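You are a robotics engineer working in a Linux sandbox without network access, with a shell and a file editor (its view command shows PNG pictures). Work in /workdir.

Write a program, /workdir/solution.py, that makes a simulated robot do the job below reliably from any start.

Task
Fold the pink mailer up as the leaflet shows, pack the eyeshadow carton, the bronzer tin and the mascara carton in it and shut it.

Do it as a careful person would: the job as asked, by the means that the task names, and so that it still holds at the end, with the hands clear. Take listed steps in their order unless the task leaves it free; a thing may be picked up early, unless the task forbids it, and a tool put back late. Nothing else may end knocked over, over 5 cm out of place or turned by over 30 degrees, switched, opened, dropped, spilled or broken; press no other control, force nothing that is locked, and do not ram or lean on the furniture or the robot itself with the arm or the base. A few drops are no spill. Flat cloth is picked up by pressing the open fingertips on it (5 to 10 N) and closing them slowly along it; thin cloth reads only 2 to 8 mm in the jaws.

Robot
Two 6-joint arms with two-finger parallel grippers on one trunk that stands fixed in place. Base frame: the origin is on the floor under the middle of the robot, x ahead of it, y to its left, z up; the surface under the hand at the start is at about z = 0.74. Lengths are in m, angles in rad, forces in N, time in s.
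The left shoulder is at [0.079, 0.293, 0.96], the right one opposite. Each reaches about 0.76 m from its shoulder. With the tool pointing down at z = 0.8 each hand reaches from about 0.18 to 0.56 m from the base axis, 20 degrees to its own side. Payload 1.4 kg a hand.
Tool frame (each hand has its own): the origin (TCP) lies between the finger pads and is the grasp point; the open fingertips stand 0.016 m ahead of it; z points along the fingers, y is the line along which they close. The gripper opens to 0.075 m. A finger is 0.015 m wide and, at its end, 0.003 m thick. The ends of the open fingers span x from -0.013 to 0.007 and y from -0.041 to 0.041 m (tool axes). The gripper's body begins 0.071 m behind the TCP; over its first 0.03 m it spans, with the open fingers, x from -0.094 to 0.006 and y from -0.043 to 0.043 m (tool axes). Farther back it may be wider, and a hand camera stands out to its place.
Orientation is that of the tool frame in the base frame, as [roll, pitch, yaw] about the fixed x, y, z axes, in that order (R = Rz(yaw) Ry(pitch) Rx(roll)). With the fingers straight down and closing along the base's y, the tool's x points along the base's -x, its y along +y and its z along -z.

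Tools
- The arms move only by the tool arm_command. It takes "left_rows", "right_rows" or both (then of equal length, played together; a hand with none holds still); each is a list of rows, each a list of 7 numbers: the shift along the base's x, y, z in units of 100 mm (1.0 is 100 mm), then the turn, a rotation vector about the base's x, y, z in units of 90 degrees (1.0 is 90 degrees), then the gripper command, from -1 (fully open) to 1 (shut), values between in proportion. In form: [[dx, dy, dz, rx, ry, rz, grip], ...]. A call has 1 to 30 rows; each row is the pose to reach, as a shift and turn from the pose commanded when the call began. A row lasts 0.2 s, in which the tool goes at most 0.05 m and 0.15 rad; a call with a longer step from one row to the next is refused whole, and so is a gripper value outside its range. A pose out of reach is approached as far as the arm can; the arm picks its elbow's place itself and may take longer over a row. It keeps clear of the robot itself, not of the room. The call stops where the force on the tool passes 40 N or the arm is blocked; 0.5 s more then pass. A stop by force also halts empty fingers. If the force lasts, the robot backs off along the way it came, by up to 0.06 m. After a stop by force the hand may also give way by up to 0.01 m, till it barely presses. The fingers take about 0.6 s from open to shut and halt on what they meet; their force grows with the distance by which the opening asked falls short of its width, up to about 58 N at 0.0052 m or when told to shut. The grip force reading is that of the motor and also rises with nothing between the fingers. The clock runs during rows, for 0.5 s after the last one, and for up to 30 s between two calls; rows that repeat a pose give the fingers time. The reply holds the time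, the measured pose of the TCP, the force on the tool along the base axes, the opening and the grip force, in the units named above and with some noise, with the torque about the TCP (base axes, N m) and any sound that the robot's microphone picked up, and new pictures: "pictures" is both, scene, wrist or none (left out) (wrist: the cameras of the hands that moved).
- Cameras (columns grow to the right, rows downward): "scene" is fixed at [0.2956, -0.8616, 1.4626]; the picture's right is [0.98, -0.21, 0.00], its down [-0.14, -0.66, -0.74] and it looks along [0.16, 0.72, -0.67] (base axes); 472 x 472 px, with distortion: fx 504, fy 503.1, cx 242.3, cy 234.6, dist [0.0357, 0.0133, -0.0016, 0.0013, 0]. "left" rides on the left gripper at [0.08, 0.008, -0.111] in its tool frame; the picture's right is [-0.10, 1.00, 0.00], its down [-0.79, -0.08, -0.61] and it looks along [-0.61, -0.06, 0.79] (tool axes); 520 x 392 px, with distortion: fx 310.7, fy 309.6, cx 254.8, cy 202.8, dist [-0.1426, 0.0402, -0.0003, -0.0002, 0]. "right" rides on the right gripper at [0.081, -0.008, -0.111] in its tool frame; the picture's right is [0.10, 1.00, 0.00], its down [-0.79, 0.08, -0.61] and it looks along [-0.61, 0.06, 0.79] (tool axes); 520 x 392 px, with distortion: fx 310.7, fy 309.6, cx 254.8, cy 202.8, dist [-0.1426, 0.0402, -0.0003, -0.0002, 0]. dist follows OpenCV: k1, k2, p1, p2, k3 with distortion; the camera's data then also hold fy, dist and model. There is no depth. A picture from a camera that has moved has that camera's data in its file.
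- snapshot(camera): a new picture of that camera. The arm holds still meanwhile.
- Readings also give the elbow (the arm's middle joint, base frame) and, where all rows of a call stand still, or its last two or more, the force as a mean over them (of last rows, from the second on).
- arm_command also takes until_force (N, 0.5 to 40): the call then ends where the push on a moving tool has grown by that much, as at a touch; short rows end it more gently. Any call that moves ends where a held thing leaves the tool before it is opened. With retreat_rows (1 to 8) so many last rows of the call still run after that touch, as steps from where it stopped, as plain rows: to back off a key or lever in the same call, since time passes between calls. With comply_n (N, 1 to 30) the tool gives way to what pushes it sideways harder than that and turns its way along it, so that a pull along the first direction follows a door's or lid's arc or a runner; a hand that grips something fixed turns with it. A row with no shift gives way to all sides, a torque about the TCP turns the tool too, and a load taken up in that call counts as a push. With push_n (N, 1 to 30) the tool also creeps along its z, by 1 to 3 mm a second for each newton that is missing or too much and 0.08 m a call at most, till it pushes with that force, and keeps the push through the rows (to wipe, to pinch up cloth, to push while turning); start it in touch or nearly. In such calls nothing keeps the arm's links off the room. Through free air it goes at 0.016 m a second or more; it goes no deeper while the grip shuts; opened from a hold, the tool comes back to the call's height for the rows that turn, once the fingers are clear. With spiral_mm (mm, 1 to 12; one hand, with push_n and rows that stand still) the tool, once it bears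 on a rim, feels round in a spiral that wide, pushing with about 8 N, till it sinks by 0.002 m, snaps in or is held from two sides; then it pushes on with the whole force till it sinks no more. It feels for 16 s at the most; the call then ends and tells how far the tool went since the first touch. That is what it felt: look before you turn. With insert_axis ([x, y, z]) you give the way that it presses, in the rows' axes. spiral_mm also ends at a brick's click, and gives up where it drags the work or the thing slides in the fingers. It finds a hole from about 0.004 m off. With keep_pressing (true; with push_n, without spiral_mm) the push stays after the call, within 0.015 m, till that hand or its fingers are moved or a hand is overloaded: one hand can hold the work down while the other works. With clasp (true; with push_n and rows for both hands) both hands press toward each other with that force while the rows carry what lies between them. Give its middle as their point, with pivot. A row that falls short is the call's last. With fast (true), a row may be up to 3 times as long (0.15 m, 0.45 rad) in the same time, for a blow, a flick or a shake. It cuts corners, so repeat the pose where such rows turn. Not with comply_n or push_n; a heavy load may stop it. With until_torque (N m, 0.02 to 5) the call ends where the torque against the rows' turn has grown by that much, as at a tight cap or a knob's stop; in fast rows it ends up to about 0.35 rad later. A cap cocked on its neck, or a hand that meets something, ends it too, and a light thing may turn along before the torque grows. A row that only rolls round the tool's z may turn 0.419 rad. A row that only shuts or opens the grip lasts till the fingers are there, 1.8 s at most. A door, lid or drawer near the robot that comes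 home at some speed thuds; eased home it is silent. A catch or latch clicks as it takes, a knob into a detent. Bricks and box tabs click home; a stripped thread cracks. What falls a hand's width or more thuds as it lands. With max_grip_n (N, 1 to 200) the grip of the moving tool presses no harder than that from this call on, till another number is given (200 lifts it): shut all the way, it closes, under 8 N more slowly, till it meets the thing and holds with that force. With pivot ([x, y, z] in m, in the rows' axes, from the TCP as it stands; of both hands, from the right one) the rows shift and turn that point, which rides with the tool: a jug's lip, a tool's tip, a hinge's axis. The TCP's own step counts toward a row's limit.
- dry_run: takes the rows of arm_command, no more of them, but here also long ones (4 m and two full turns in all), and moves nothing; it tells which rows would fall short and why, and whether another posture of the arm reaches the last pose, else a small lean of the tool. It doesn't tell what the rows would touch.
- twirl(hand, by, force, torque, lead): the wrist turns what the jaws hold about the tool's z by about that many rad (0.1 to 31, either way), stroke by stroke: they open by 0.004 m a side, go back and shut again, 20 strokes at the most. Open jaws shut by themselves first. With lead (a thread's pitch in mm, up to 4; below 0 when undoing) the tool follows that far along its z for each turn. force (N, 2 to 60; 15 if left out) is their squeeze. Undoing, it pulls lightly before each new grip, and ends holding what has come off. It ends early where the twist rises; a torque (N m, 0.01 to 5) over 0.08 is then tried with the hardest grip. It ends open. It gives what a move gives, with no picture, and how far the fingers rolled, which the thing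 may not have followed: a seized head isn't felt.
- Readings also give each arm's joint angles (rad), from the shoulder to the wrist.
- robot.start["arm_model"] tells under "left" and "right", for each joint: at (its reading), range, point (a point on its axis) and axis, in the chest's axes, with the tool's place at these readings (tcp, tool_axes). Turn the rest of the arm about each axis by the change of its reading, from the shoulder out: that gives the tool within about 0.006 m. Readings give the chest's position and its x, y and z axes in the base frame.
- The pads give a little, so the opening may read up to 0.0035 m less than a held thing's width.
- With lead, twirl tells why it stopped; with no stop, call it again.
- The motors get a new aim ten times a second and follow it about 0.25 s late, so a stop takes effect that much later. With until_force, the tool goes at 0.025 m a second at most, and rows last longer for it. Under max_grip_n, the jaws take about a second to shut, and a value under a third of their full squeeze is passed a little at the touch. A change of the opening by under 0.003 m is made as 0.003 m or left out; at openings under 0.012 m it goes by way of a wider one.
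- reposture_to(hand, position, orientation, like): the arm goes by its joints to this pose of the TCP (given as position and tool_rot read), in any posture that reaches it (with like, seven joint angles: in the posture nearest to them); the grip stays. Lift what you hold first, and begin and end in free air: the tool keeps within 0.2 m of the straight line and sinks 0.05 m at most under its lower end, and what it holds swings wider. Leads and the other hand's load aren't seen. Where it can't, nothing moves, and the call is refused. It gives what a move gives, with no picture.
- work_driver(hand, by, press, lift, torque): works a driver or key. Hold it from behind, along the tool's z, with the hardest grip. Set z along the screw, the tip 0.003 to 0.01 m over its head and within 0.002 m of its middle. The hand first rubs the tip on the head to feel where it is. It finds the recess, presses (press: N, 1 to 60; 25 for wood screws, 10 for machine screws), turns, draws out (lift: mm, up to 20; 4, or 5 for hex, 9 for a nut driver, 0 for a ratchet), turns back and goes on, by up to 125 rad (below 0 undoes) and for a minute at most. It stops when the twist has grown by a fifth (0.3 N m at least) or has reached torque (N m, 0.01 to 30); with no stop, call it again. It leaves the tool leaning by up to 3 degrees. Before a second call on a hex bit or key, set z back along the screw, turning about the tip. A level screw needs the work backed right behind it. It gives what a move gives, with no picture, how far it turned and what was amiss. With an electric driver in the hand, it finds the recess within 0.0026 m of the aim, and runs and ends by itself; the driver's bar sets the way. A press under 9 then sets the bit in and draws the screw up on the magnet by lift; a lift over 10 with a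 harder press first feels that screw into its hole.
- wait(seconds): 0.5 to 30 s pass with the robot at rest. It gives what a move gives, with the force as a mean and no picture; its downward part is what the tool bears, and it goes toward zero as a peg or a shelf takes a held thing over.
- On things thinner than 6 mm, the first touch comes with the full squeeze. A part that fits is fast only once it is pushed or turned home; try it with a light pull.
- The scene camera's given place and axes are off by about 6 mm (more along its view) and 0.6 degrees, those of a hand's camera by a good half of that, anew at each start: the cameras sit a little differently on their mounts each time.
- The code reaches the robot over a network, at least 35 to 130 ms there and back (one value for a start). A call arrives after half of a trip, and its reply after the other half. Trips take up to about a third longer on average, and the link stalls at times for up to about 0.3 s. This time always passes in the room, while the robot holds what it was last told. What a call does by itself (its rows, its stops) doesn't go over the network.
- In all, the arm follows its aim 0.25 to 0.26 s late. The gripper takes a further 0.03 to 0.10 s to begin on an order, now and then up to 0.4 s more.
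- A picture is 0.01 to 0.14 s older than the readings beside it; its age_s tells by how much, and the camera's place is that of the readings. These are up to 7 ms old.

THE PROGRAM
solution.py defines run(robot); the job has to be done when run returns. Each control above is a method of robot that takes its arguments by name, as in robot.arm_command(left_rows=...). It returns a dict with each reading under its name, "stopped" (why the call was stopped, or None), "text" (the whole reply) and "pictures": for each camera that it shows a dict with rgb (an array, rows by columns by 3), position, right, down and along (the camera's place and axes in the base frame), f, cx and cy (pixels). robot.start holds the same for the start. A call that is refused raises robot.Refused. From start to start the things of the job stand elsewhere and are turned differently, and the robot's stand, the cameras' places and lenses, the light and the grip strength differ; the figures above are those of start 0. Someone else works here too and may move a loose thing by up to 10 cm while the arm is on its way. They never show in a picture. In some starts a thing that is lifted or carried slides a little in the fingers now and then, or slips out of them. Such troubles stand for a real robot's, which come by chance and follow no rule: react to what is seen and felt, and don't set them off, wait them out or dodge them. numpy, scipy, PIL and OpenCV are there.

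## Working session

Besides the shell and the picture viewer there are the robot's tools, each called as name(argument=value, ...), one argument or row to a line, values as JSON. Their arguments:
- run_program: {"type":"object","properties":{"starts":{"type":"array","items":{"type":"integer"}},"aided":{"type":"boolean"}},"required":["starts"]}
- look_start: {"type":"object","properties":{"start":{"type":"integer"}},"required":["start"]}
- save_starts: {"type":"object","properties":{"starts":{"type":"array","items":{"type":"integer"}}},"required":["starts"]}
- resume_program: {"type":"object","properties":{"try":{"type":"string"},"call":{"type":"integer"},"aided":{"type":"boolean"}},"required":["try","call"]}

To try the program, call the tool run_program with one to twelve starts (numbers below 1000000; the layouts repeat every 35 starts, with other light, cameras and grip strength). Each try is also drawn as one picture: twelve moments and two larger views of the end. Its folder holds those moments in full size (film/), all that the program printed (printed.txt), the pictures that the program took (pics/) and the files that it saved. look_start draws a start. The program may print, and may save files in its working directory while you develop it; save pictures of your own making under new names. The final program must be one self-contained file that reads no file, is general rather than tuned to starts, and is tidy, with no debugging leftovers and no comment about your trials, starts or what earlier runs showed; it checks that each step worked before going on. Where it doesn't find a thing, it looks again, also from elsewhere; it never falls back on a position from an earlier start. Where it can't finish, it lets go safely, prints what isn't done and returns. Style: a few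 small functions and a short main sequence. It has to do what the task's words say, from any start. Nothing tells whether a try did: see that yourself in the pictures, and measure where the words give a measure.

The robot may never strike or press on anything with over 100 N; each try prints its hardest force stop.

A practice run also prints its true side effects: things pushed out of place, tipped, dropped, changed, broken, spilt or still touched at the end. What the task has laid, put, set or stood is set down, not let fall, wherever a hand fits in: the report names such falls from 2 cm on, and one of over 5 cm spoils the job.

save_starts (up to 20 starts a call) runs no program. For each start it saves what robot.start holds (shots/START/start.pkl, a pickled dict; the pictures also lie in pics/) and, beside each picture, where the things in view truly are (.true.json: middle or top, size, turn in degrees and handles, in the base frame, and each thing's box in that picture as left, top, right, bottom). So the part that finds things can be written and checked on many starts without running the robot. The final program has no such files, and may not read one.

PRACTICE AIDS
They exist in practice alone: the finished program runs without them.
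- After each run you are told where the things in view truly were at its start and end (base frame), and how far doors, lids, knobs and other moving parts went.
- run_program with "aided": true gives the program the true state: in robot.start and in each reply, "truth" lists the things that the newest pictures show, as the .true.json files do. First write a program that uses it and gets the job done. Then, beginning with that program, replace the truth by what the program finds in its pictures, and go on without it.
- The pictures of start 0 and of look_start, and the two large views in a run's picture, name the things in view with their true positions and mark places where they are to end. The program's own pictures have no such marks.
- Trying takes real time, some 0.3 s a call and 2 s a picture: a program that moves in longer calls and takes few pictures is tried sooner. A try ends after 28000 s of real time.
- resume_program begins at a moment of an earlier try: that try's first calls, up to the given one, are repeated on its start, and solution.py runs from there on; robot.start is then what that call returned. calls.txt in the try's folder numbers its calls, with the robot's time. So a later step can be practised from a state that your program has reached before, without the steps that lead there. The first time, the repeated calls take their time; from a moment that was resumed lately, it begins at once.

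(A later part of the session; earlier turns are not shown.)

View /workdir/tmp/a.png

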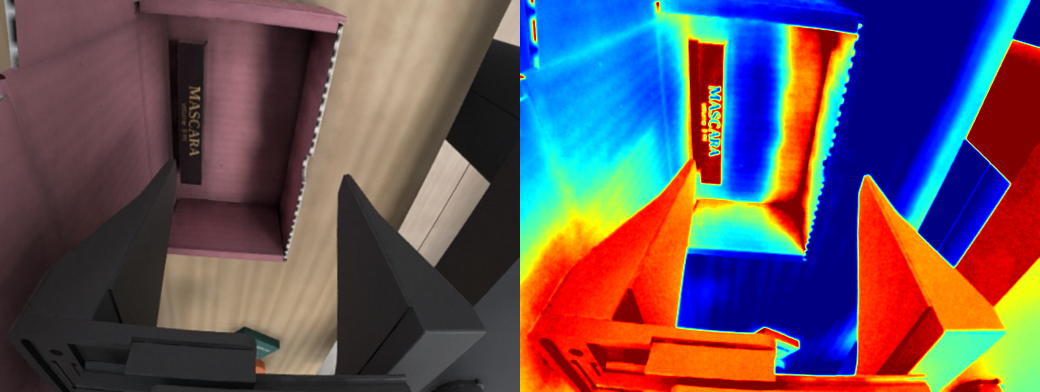

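```bash
cd /workdir; wc -l src/*.py dev.py exp.py; cat mk.sh
```

```text
  300 src/10_arm.py
  140 src/20_model.py
  216 src/30_vision.py
   76 src/32_track.py
  124 src/35_travel.py
   85 src/40_calib.py
  266 src/50_fold.py
  146 src/55_sides.py
  250 src/60_items.py
  119 src/70_lid.py
   28 src/90_main.py
  130 dev.py
    2 exp.py
 1882 total
#!/bin/bash
cd /workdir; cat src/[1-9]*.py dev.py ${1:-exp.py} > solution.py; python3 -c "import solution"
```

```bash
cd /workdir; cat src/10_arm.py src/20_model.py
```

```text
"""Folds the pink mailer, packs the three cosmetics in it and shuts it."""
import contextlib
import copy
import re
from collections import namedtuple

import cv2
import numpy as np
from scipy.optimize import least_squares
from scipy.spatial import cKDTree
from scipy.spatial.transform import Rotation

TABLE = 0.74
UP = np.array([0.0, 0.0, 1.0])
OPEN, SHUT = 0.075, 0.0
TIP = np.array([0.001, 0.0, 0.016])  # the middle of the fingers' ends, in the tool frame


class Trouble(Exception):
    """A step has not worked."""


class Stopped(Trouble):
    """A move has ended before its goal."""


def turn(vector):
    return cv2.Rodrigues(np.asarray(vector, float))[0]


def turn_of(R):
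    return Rotation.from_matrix(R).as_rotvec()


def yawed(degrees):
    return turn(UP * np.radians(degrees))


def unit(vector):
    return np.asarray(vector, float) / np.linalg.norm(vector)


def sin(degrees):
    return np.sin(np.radians(degrees))


def cos(degrees):
    return np.cos(np.radians(degrees))


def between(x, table):
    """The row of a table at x, which is looked up in its first column."""
    table = np.array(table, float)
    return np.array([np.interp(x, table[:, 0], column) for column in table.T[1:]])


def wrapped(degrees, period=360):
    return (degrees + period / 2) % period - period / 2


def facing(fingers, camera):
    """The tool's axes, from where its fingers point and to which side its camera stands."""
    z = unit(fingers)
    y = unit(np.cross(z, camera))
    return np.array([np.cross(y, z), y, z]).T


def aimed(azimuth, tilt, camera):
    """Axes with the fingers tilted from straight down toward one azimuth, and the camera toward another."""
    return turn(np.radians(tilt) * np.array([sin(azimuth), -cos(azimuth), 0])) @ facing(-UP, (cos(camera), sin(camera), 0))


def leaned(axes, degrees):
    """The axes, turned about the line of closing so that the fingers' flare stays behind the tips."""
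    return axes @ turn([0, -np.radians(degrees), 0])


# ------------------------------------------------------------------------------ the arms

class Arm:
    """One arm. Its poses are the true ones of the fingertips; `error` tells how the readings differ from them."""

    FRICTION = np.array([0.0045, 0.013, 0.009, 0.0065, 0.0075, 0.0055])  # how far each joint trails its aim
    STIFFNESS = np.array([80, 80, 80, 10, 10, 10])  # N m for each rad
    BACKLASH = np.radians([0.18, 0.05, 0, 0, 0.05, 0])
    DROOP = np.radians([0, 0.05, 0.05, 0.5, 0.6, 0])  # for each N m
    PLAY = np.radians([0, 0, 0, 0.14, 0.1, 0])
    # joint offsets, shift and turn of the shoulder, shift and turn of the camera on its mount
    ERROR_SIZE = np.repeat([0.02, 0.05, 0.008, 0.012, 0.004, 0.008], 3)

    def __init__(self, name, start):
        model, joints = start['arm_model'][name], [0, 1, 3, 4, 5, 6]
        chest = np.array(start['chest position'])
        self.name, self.side = name, 1 if name == 'right' else -1
        self.zero, self.range = np.array(model['at'])[joints], np.array(model['range'])[joints]
        self.points = np.array(model['point'])[joints] + chest
        self.axes = np.array([unit(model['axis'][k]) for k in joints])
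        self.tcp = np.array(model['tcp']) + chest
        self.tool = turn(turn_of(np.array(model['tool_axes']).T))
        self.error = np.zeros(18)
        self.q = self.zero
        self.opening, self.load = start[name + '_width'], 0  # load: how far what it holds stands out
        self.read(start)
        self.forget_aim()
        view = View(start['pictures'][name])
        p, R = self.chain(self.q)[:2]
        self.mount = (R.T @ (view.C - p), R.T @ view.R)

    def read(self, reply):
        self.reading = (np.array(reply[self.name + '_position']),
                        Rotation.from_euler('xyz', reply[self.name + '_tool_rot']).as_matrix())
        seed = np.delete(reply[self.name + '_joint angles'], 2)
        self.q = self.solve(*self.reading, seed, exact=True)[0]
        self.width = reply[self.name + '_width']

    def forget_aim(self):
        self.aim = self.sent = self.q
        self.lead, self.push, self.commanded = np.zeros(6), np.zeros(3), self.reading

    def chain(self, q):
        """The TCP's pose as the robot reckons it, with a point on each joint's axis, and the axes."""
        R, t, points, axes = np.eye(3), np.zeros(3), [], []
        for point, axis, angle in zip(self.points, self.axes, q - self.zero):
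            points.append(R @ point + t)
            axes.append(R @ axis)
            joint = turn(axis * angle)
            t, R = t + R @ (point - joint @ point), R @ joint
        return R @ self.tcp + t, R @ self.tool, np.array(points), np.array(axes)

    def sag(self, q, load=0):
        """What the joints turn, unread, under the arm's weight and its load and in their backlash."""
        p, R, P, axes = self.chain(q)
        centres = np.array([(P[1] + P[2]) / 2, (P[2] + P[3]) / 2, P[3], P[4], p + R @ [-0.04, 0, -0.11]])
        borne = (np.arange(6)[:, None] <= [1, 2, 2, 3, 5]) * np.array([1.2, 0.9, 0.4, 0.4, 0.8])
        lever = borne @ centres - borne.sum(1)[:, None] * P
        torque = 9.81 * (axes[:, 1] * lever[:, 0] - axes[:, 0] * lever[:, 1]) - load
        return self.DROOP * torque + self.PLAY * np.tanh(20 * torque) - self.BACKLASH * self.lead / self.FRICTION

    def true_chain(self, q, error):
        p, R, points, axes = self.chain(q + error[:6])
        tilt, shoulder = turn(error[9:12]), self.points[0]
        return shoulder + tilt @ (p + R @ TIP - shoulder) + error[6:9], tilt @ R, points, axes

    def pose(self, q=None):
        """The fingertips' pose now, or at these joint angles."""
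        return self.true_chain(self.joints() if q is None else q + self.sag(q), self.error)[:2]

    def joints(self):
        """The joints' angles now, with what they give way unread."""
        behind = self.sent - self.q
        return self.q + self.sag(self.q, self.STIFFNESS * (behind - np.clip(behind, -self.FRICTION, self.FRICTION)))

    def lens(self, error):
        """The camera's place and axes, from the fingertips."""
        return self.mount[0] - TIP + error[12:15], turn(error[15:18]) @ self.mount[1]

    def camera(self, q, error):
        p, R = self.true_chain(q, error)[:2]
        place, axes = self.lens(error)
        return p + R @ place, R @ axes

    def solve(self, p, R, q, exact=False):
        """Joint angles near q for a pose of the fingertips (exact: for a reading of the TCP), and the miss."""
        for _ in range(40):
            at, now, points, axes = self.chain(q) if exact else self.true_chain(q + self.sag(q), self.error)
            miss = np.r_[p - at, 0.2 * turn_of(R @ now.T)]
            if np.abs(miss).max() < 5e-5:
                break
            J = np.vstack([np.cross(axes, at - points).T, 0.2 * axes.T])
            step = J.T @ np.linalg.solve(J @ J.T + 1e-5 * np.eye(6), miss)
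            margin = -0.1 if exact else 0.03
            q = np.clip(q + step * min(1, 0.4 / np.abs(step).max()), self.range[:, 0] + margin, self.range[:, 1] - margin)
        return q, np.linalg.norm(miss)

    def aim_at(self, q, push, at=(0, 0, 0)):
        """The joint angles to send so that the soft joints, for all their friction, come to q and push so hard."""
        p, R, points, axes = self.chain(q)
        load = np.cross(axes, p + R @ (TIP + at) - points) @ push
        self.lead = np.clip(self.lead + 8 * (q - self.aim), -self.FRICTION, self.FRICTION)
        self.aim, self.push = q, push
        return np.clip(q + self.lead + load * (1 / self.STIFFNESS + self.DROOP), *(self.range + (0.005, -0.005)).T)

    def way_to(self, goal, count):
        """So many sets of joint angles to send for a straight way to the goal."""
        (p, R), push = self.pose(self.aim), self.push
        twist, way = turn_of(goal.R @ R.T), []
        for f in np.arange(1, count + 1) / count:
            target = p + f * (goal.p - p), turn(f * twist) @ R
            q, miss = self.solve(*target, self.aim)
            if miss > 0.012:
                raise Trouble(f"a pose is out of the {self.name} arm's reach")
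            way.append(self.aim_at(q, push + f * (goal.push - push), goal.at))
        return way

    def rows_for(self, goal, step):
        p, R = self.pose(self.aim)
        far = max(np.linalg.norm(goal.p - p) / step, np.linalg.norm(turn_of(goal.R @ R.T)) / (5 * step))
        return int(far + np.linalg.norm(goal.push - self.push) / 3) + 1

    def splits_for(self, q):
        """Into how many rows the way from what was last sent to q has to be cut."""
        poses = [self.chain(each)[:2] for each in np.linspace(self.sent, q, 4)]
        return int(3 * max(max(np.linalg.norm(b[0] - a[0]) / 0.04, np.linalg.norm(turn_of(b[1] @ a[1].T)) / 0.13)
                           for a, b in zip(poses, poses[1:]))) + 1


# the fingertips' place and axes, the opening, the force with which the hand is to push, and where, from between the tips
Goal = namedtuple('Goal', 'p R opening push at', defaults=(SHUT, np.zeros(3), np.zeros(3)))


def raised(goal, height):
    return goal._replace(p=goal.p + height * UP)


class Rig:
    """Both arms, moved along lists of goals."""

    def __init__(self, robot):
        self.robot = robot
        self.left, self.right = Arm('left', robot.start), Arm('right', robot.start)
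        self.arms = (self.left, self.right)
        self.reply, self.clicks = robot.start, 0
        self.cloth = cKDTree([(9.0, 9.0)])  # the spots of the table on which cloth has been seen

    def other(self, arm):
        return self.left if arm is self.right else self.right

    def move(self, paths, step=0.02, **options):
        """Plays the arms' paths together, straight from goal to goal."""
        knots, heading = [], []
        for k in range(max(map(len, paths.values()))):
            goals = {arm: Goal(*path[min(k, len(path) - 1)]) for arm, path in paths.items()}
            count = max(arm.rows_for(goal, step) for arm, goal in goals.items())
            for each in zip(*(arm.way_to(goal, count) for arm, goal in goals.items())):
                knots.append({arm: (q, goal.opening) for (arm, goal), q in zip(goals.items(), each)})
                heading.append(k)
        got_to = self.follow(knots, **options)
        if got_to is not None:
            self.move({arm: path[min(heading[got_to], len(path) - 1):] for arm, path in paths.items()}, step, **options)

    def follow(self, knots, rest=0, pictures='none', **options):
        """Sends the arms through these joint angles and openings. Returns the knot at which card slid out of the fingers."""
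        rows, heading = {arm: [] for arm in knots[0]}, []
        for k, knot in enumerate(knots):
            splits = max(arm.splits_for(q) for arm, (q, _) in knot.items())
            heading += [k] * splits
            for arm, (q, opening) in knot.items():
                rows[arm] += [(*arm.chain(each)[:2], opening) for each in np.linspace(arm.sent, q, splits + 1)[1:]]
                arm.sent, arm.opening = q, opening
        heading += heading[-1:] * rest
        for first in range(0, len(heading), 30):
            fault = self.play({arm: (each + each[-1:] * rest)[first:first + 30] for arm, each in rows.items()},
                              pictures=pictures if first + 30 >= len(heading) else 'none', **options)
            if fault and 'left the tool' in fault:
                return heading[min(first + int(re.search(r'row (\d+)', fault)[1]), len(heading)) - 1]
            if fault:
                raise Stopped(fault)

    def play(self, rows, **options):
        """One call. Returns why it was stopped or refused, if it was."""
        for arm, each in rows.items():
            p0, R0 = arm.commanded
            options[arm.name + '_rows'] = [np.r_[(p - p0) * 10, turn_of(R @ R0.T) * 2 / np.pi, 1 - 2 * w / OPEN].tolist()
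                                           for p, R, w in each]
            arm.commanded = each[-1][:2]
        try:
            self.take(self.robot.arm_command(**options))
            fault = self.reply['stopped'] or next((s for s in self.reply['text'].split('\n') if 'reach' in s), None)
        except self.robot.Refused as refusal:
            fault = str(refusal)
        for arm in self.arms if fault else ():
            pressing = np.linalg.norm(arm.push) > 5
            if arm in rows or not pressing or 'passed its limit' in fault:
                if 'now the measured one' not in fault or not (arm in rows or pressing):
                    self.stand(arm)
                arm.forget_aim()
        return fault

    def stand(self, arm):
        """Makes the pose that the arm has its commanded one."""
        with contextlib.suppress(self.robot.Refused):
            self.take(self.robot.reposture_to(hand=arm.name, position=self.reply[arm.name + '_position'],
                                              orientation=self.reply[arm.name + '_tool_rot'], like=self.reply[arm.name + '_joint angles']))

    def take(self, reply):
        self.reply = reply
        self.clicks += str(reply.get('heard')).count('click')
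        for arm in self.arms:
            arm.read(reply)

    def wait(self, seconds):
        self.take(self.robot.wait(seconds=seconds))

    def view(self, arm):
        """What the arm's camera sees, from where it truly is."""
        view = View(self.robot.snapshot(camera=arm.name)['pictures'][arm.name])
        view.joints = arm.joints()
        view.C, view.R = arm.camera(view.joints, arm.error)
        view.pivot = view.C - 0.08 * view.R[:, 2]
        return view


# ------------------------------------------------------------------------------ the mailer's shape

CARD = 3.0  # The mailer's own measures are in mm: u to its right, v toward its lid, z up from the table.


class Panel:
    """A flat piece of the blank: its outline, which sides of that are cut edges, and its crease."""

    def __init__(self, parent, hinge, out, outline, cuts):
        self.parent, self.cuts = parent, cuts
        self.hinge, self.out = np.r_[hinge, 0.0], np.r_[out, 0.0]
        self.axis = np.cross(self.out, UP)
        self.outline = np.array(outline, float)
        self.mask = np.zeros((460, 520), np.uint8)
        cv2.fillPoly(self.mask, [np.round((self.outline + (260, 140)) * 16).astype(np.int32)], 1, shift=4)


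def die_cut():
    def both(half):
        return half + [(-u, v) for u, v in half[::-1] if u]

    notch = [(11, -127.2), (9.5, -121.7), (5.5, -117.7), (0, -116.2)]
    tuck = [(82.7, 237), (82.7, 282), (79.3, 292), (72, 299.6), (63, 302.3)]
    ear = [(95, 59), (142, 59), (146.2, 63), (146.2, 108.2), (123, 123), (95, 125.5)]
    wing = [(86.8, 129.3), (100, 131.2), (115, 138.8), (130, 152), (141.3, 165.8), (148.3, 177.5), (148.3, 209.5), (86.8, 231)]
    inner = [(176.1, -53), (244, -50.5), (244, -39), (244, -19), (244, 19), (244, 39), (244, 50.5), (176.1, 53)]
    panels = {
        'floor': Panel(None, (0, 56.5), (0, -1), both([(98.3, -56.5), (98.3, 56.5)]), []),
        'front': Panel('floor', (0, -56.5), (0, -1), both([(95, -56.5), (95, -127.2)] + notch), range(1, 9)),
        'back': Panel('floor', (0, 56.5), (0, 1), both([(95, 56.5), (95, 127.4)]), []),
        'lid': Panel('back', (0, 127.4), (0, 1), both([(86.8, 127.4), (86.8, 237)]), []),
        'flap': Panel('lid', (0, 237), (0, 1), both(tuck), range(9))}
    for side, s in (('right', 1), ('left', -1)):
        for name, parent, outline, cuts in (
                ('outer wall', 'floor', [(98.3, -57.6), (169.4, -57.6), (169.4, 57.6), (98.3, 57.6)], [0, 2]),
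                ('wall top', side + ' outer wall', [(169.4, -53), (176.1, -53), (176.1, 53), (169.4, 53)], [0, 2]),
                ('inner wall', side + ' wall top', inner, [0, 1, 3, 5, 6]),
                ('front ear', 'front', [(u, -v) for u, v in ear], [0, 2, 3, 4]),
                ('back ear', 'back', ear, [0, 2, 3, 4]),
                ('wing', 'lid', wing, range(7))):
            panels[side + ' ' + name] = Panel(parent, (s * outline[0][0], 0), (s, 0), np.multiply(outline, (s, 1)), cuts)
    return panels


PANELS = die_cut()
NAMES = list(PANELS)


def carriers(name):
    """The creases that move this panel."""
    return [name] + carriers(PANELS[name].parent) if name else []


CUT, CREASE, SLOT = range(3)


def edge_points():
    """Points along all edges: panel, u, v, the way out of the card (two numbers) and the kind of edge."""
    points = []

    def line(k, a, b, out, kind):
        n = max(1, round(np.linalg.norm(b - a) / 4))
        points.extend([k, *(a + (i + 0.5) / n * (b - a)), *out, kind] for i in range(n))

    for k, panel in enumerate(PANELS.values()):
        outline = panel.outline
        sense = np.sign(cv2.contourArea(outline.astype(np.float32), True))
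        for i in panel.cuts:
            a, b = outline[i], outline[(i + 1) % len(outline)]
            line(k, a, b, sense * unit([b[1] - a[1], a[0] - b[0]]), CUT)
        if panel.parent:
            line(k, *outline[np.abs((outline - panel.hinge[:2]) @ panel.out[:2]) < 0.1], -panel.out[:2], CREASE)
    for s, t in ((1, 1), (1, -1), (-1, 1), (-1, -1)):
        slot = np.array([(89.3, 18.3), (92.7, 18.3), (92.7, 39.7), (89.3, 39.7)]) * (s, t)
        for a, b, out in ((0, 3, (s, 0)), (1, 2, (-s, 0)), (0, 1, (0, t)), (3, 2, (0, -t))):
            line(0, slot[a], slot[b], out, SLOT)
    return np.array(points)


EDGES = edge_points()
MOVED_BY = np.array([[crease in carriers(name) for crease in NAMES] for name in NAMES])
CORNERS = np.array([(k, u, v) for k, panel in enumerate(PANELS.values()) for u, v in panel.outline])
SURFACE = np.array([(k, 4 * u - 260, 4 * v - 140) for k, panel in enumerate(PANELS.values())
                    for v, u in np.argwhere(panel.mask[::4, ::4])])
MASKS = np.array([panel.mask for panel in PANELS.values()], bool)


class Mailer:
    """Where the mailer lies, and how far each crease is folded (degrees). The floor's fold is how far it has tipped back."""

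    def __init__(self, x, y, yaw):
        self.centre, self.R = np.array([x, y, TABLE]), yawed(yaw)
        self.fold = dict.fromkeys(NAMES, 0.0)
        self.loose = set()  # the creases that may give a little at any time

    @property
    def yaw(self):
        return np.degrees(np.arctan2(self.R[1, 0], self.R[0, 0]))

    def folded(self, angles):
        other = copy.deepcopy(self)
        other.fold.update(angles)
        return other

    def shifted(self, uvz):
        other = copy.deepcopy(self)
        other.centre = self.world(uvz)
        return other

    def laid(self, x, y, yaw):
        other = copy.deepcopy(self)
        other.centre, other.R = np.array([x, y, TABLE]), yawed(yaw)
        return other

    def world(self, uvz):
        return self.centre + np.asarray(uvz) @ self.R.T / 1000

    def local(self, point):
        return (point - self.centre) @ self.R * 1000

    def frames(self):
        """Each panel's turn and shift: from a point of the flat blank's middle plane (m) to the room."""
        frames = {None: (self.R, self.world([0, 0, CARD / 2]))}
        for name, panel in PANELS.items():
            R, t = frames[panel.parent]
            bend, hinge = turn(panel.axis * np.radians(self.fold[name])), panel.hinge / 1000
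            frames[name] = (R @ bend, t + R @ (hinge - bend @ hinge))
        return tuple(np.array(each) for each in zip(*map(frames.get, NAMES)))

    def on(self, name, uvz):
        """Where a point of the flat blank has got to with its panel."""
        R, t = (each[NAMES.index(name)] for each in self.frames())
        return t + np.asarray(uvz) @ R.T / 1000

    def surface(self, points=SURFACE):
        """Points all over the card, or those given by panel, u and v."""
        R, t = (each[points[:, 0].astype(int)] for each in self.frames())
        return t + np.einsum('nij,nj->ni', R[:, :, :2], points[:, 1:]) / 1000
```

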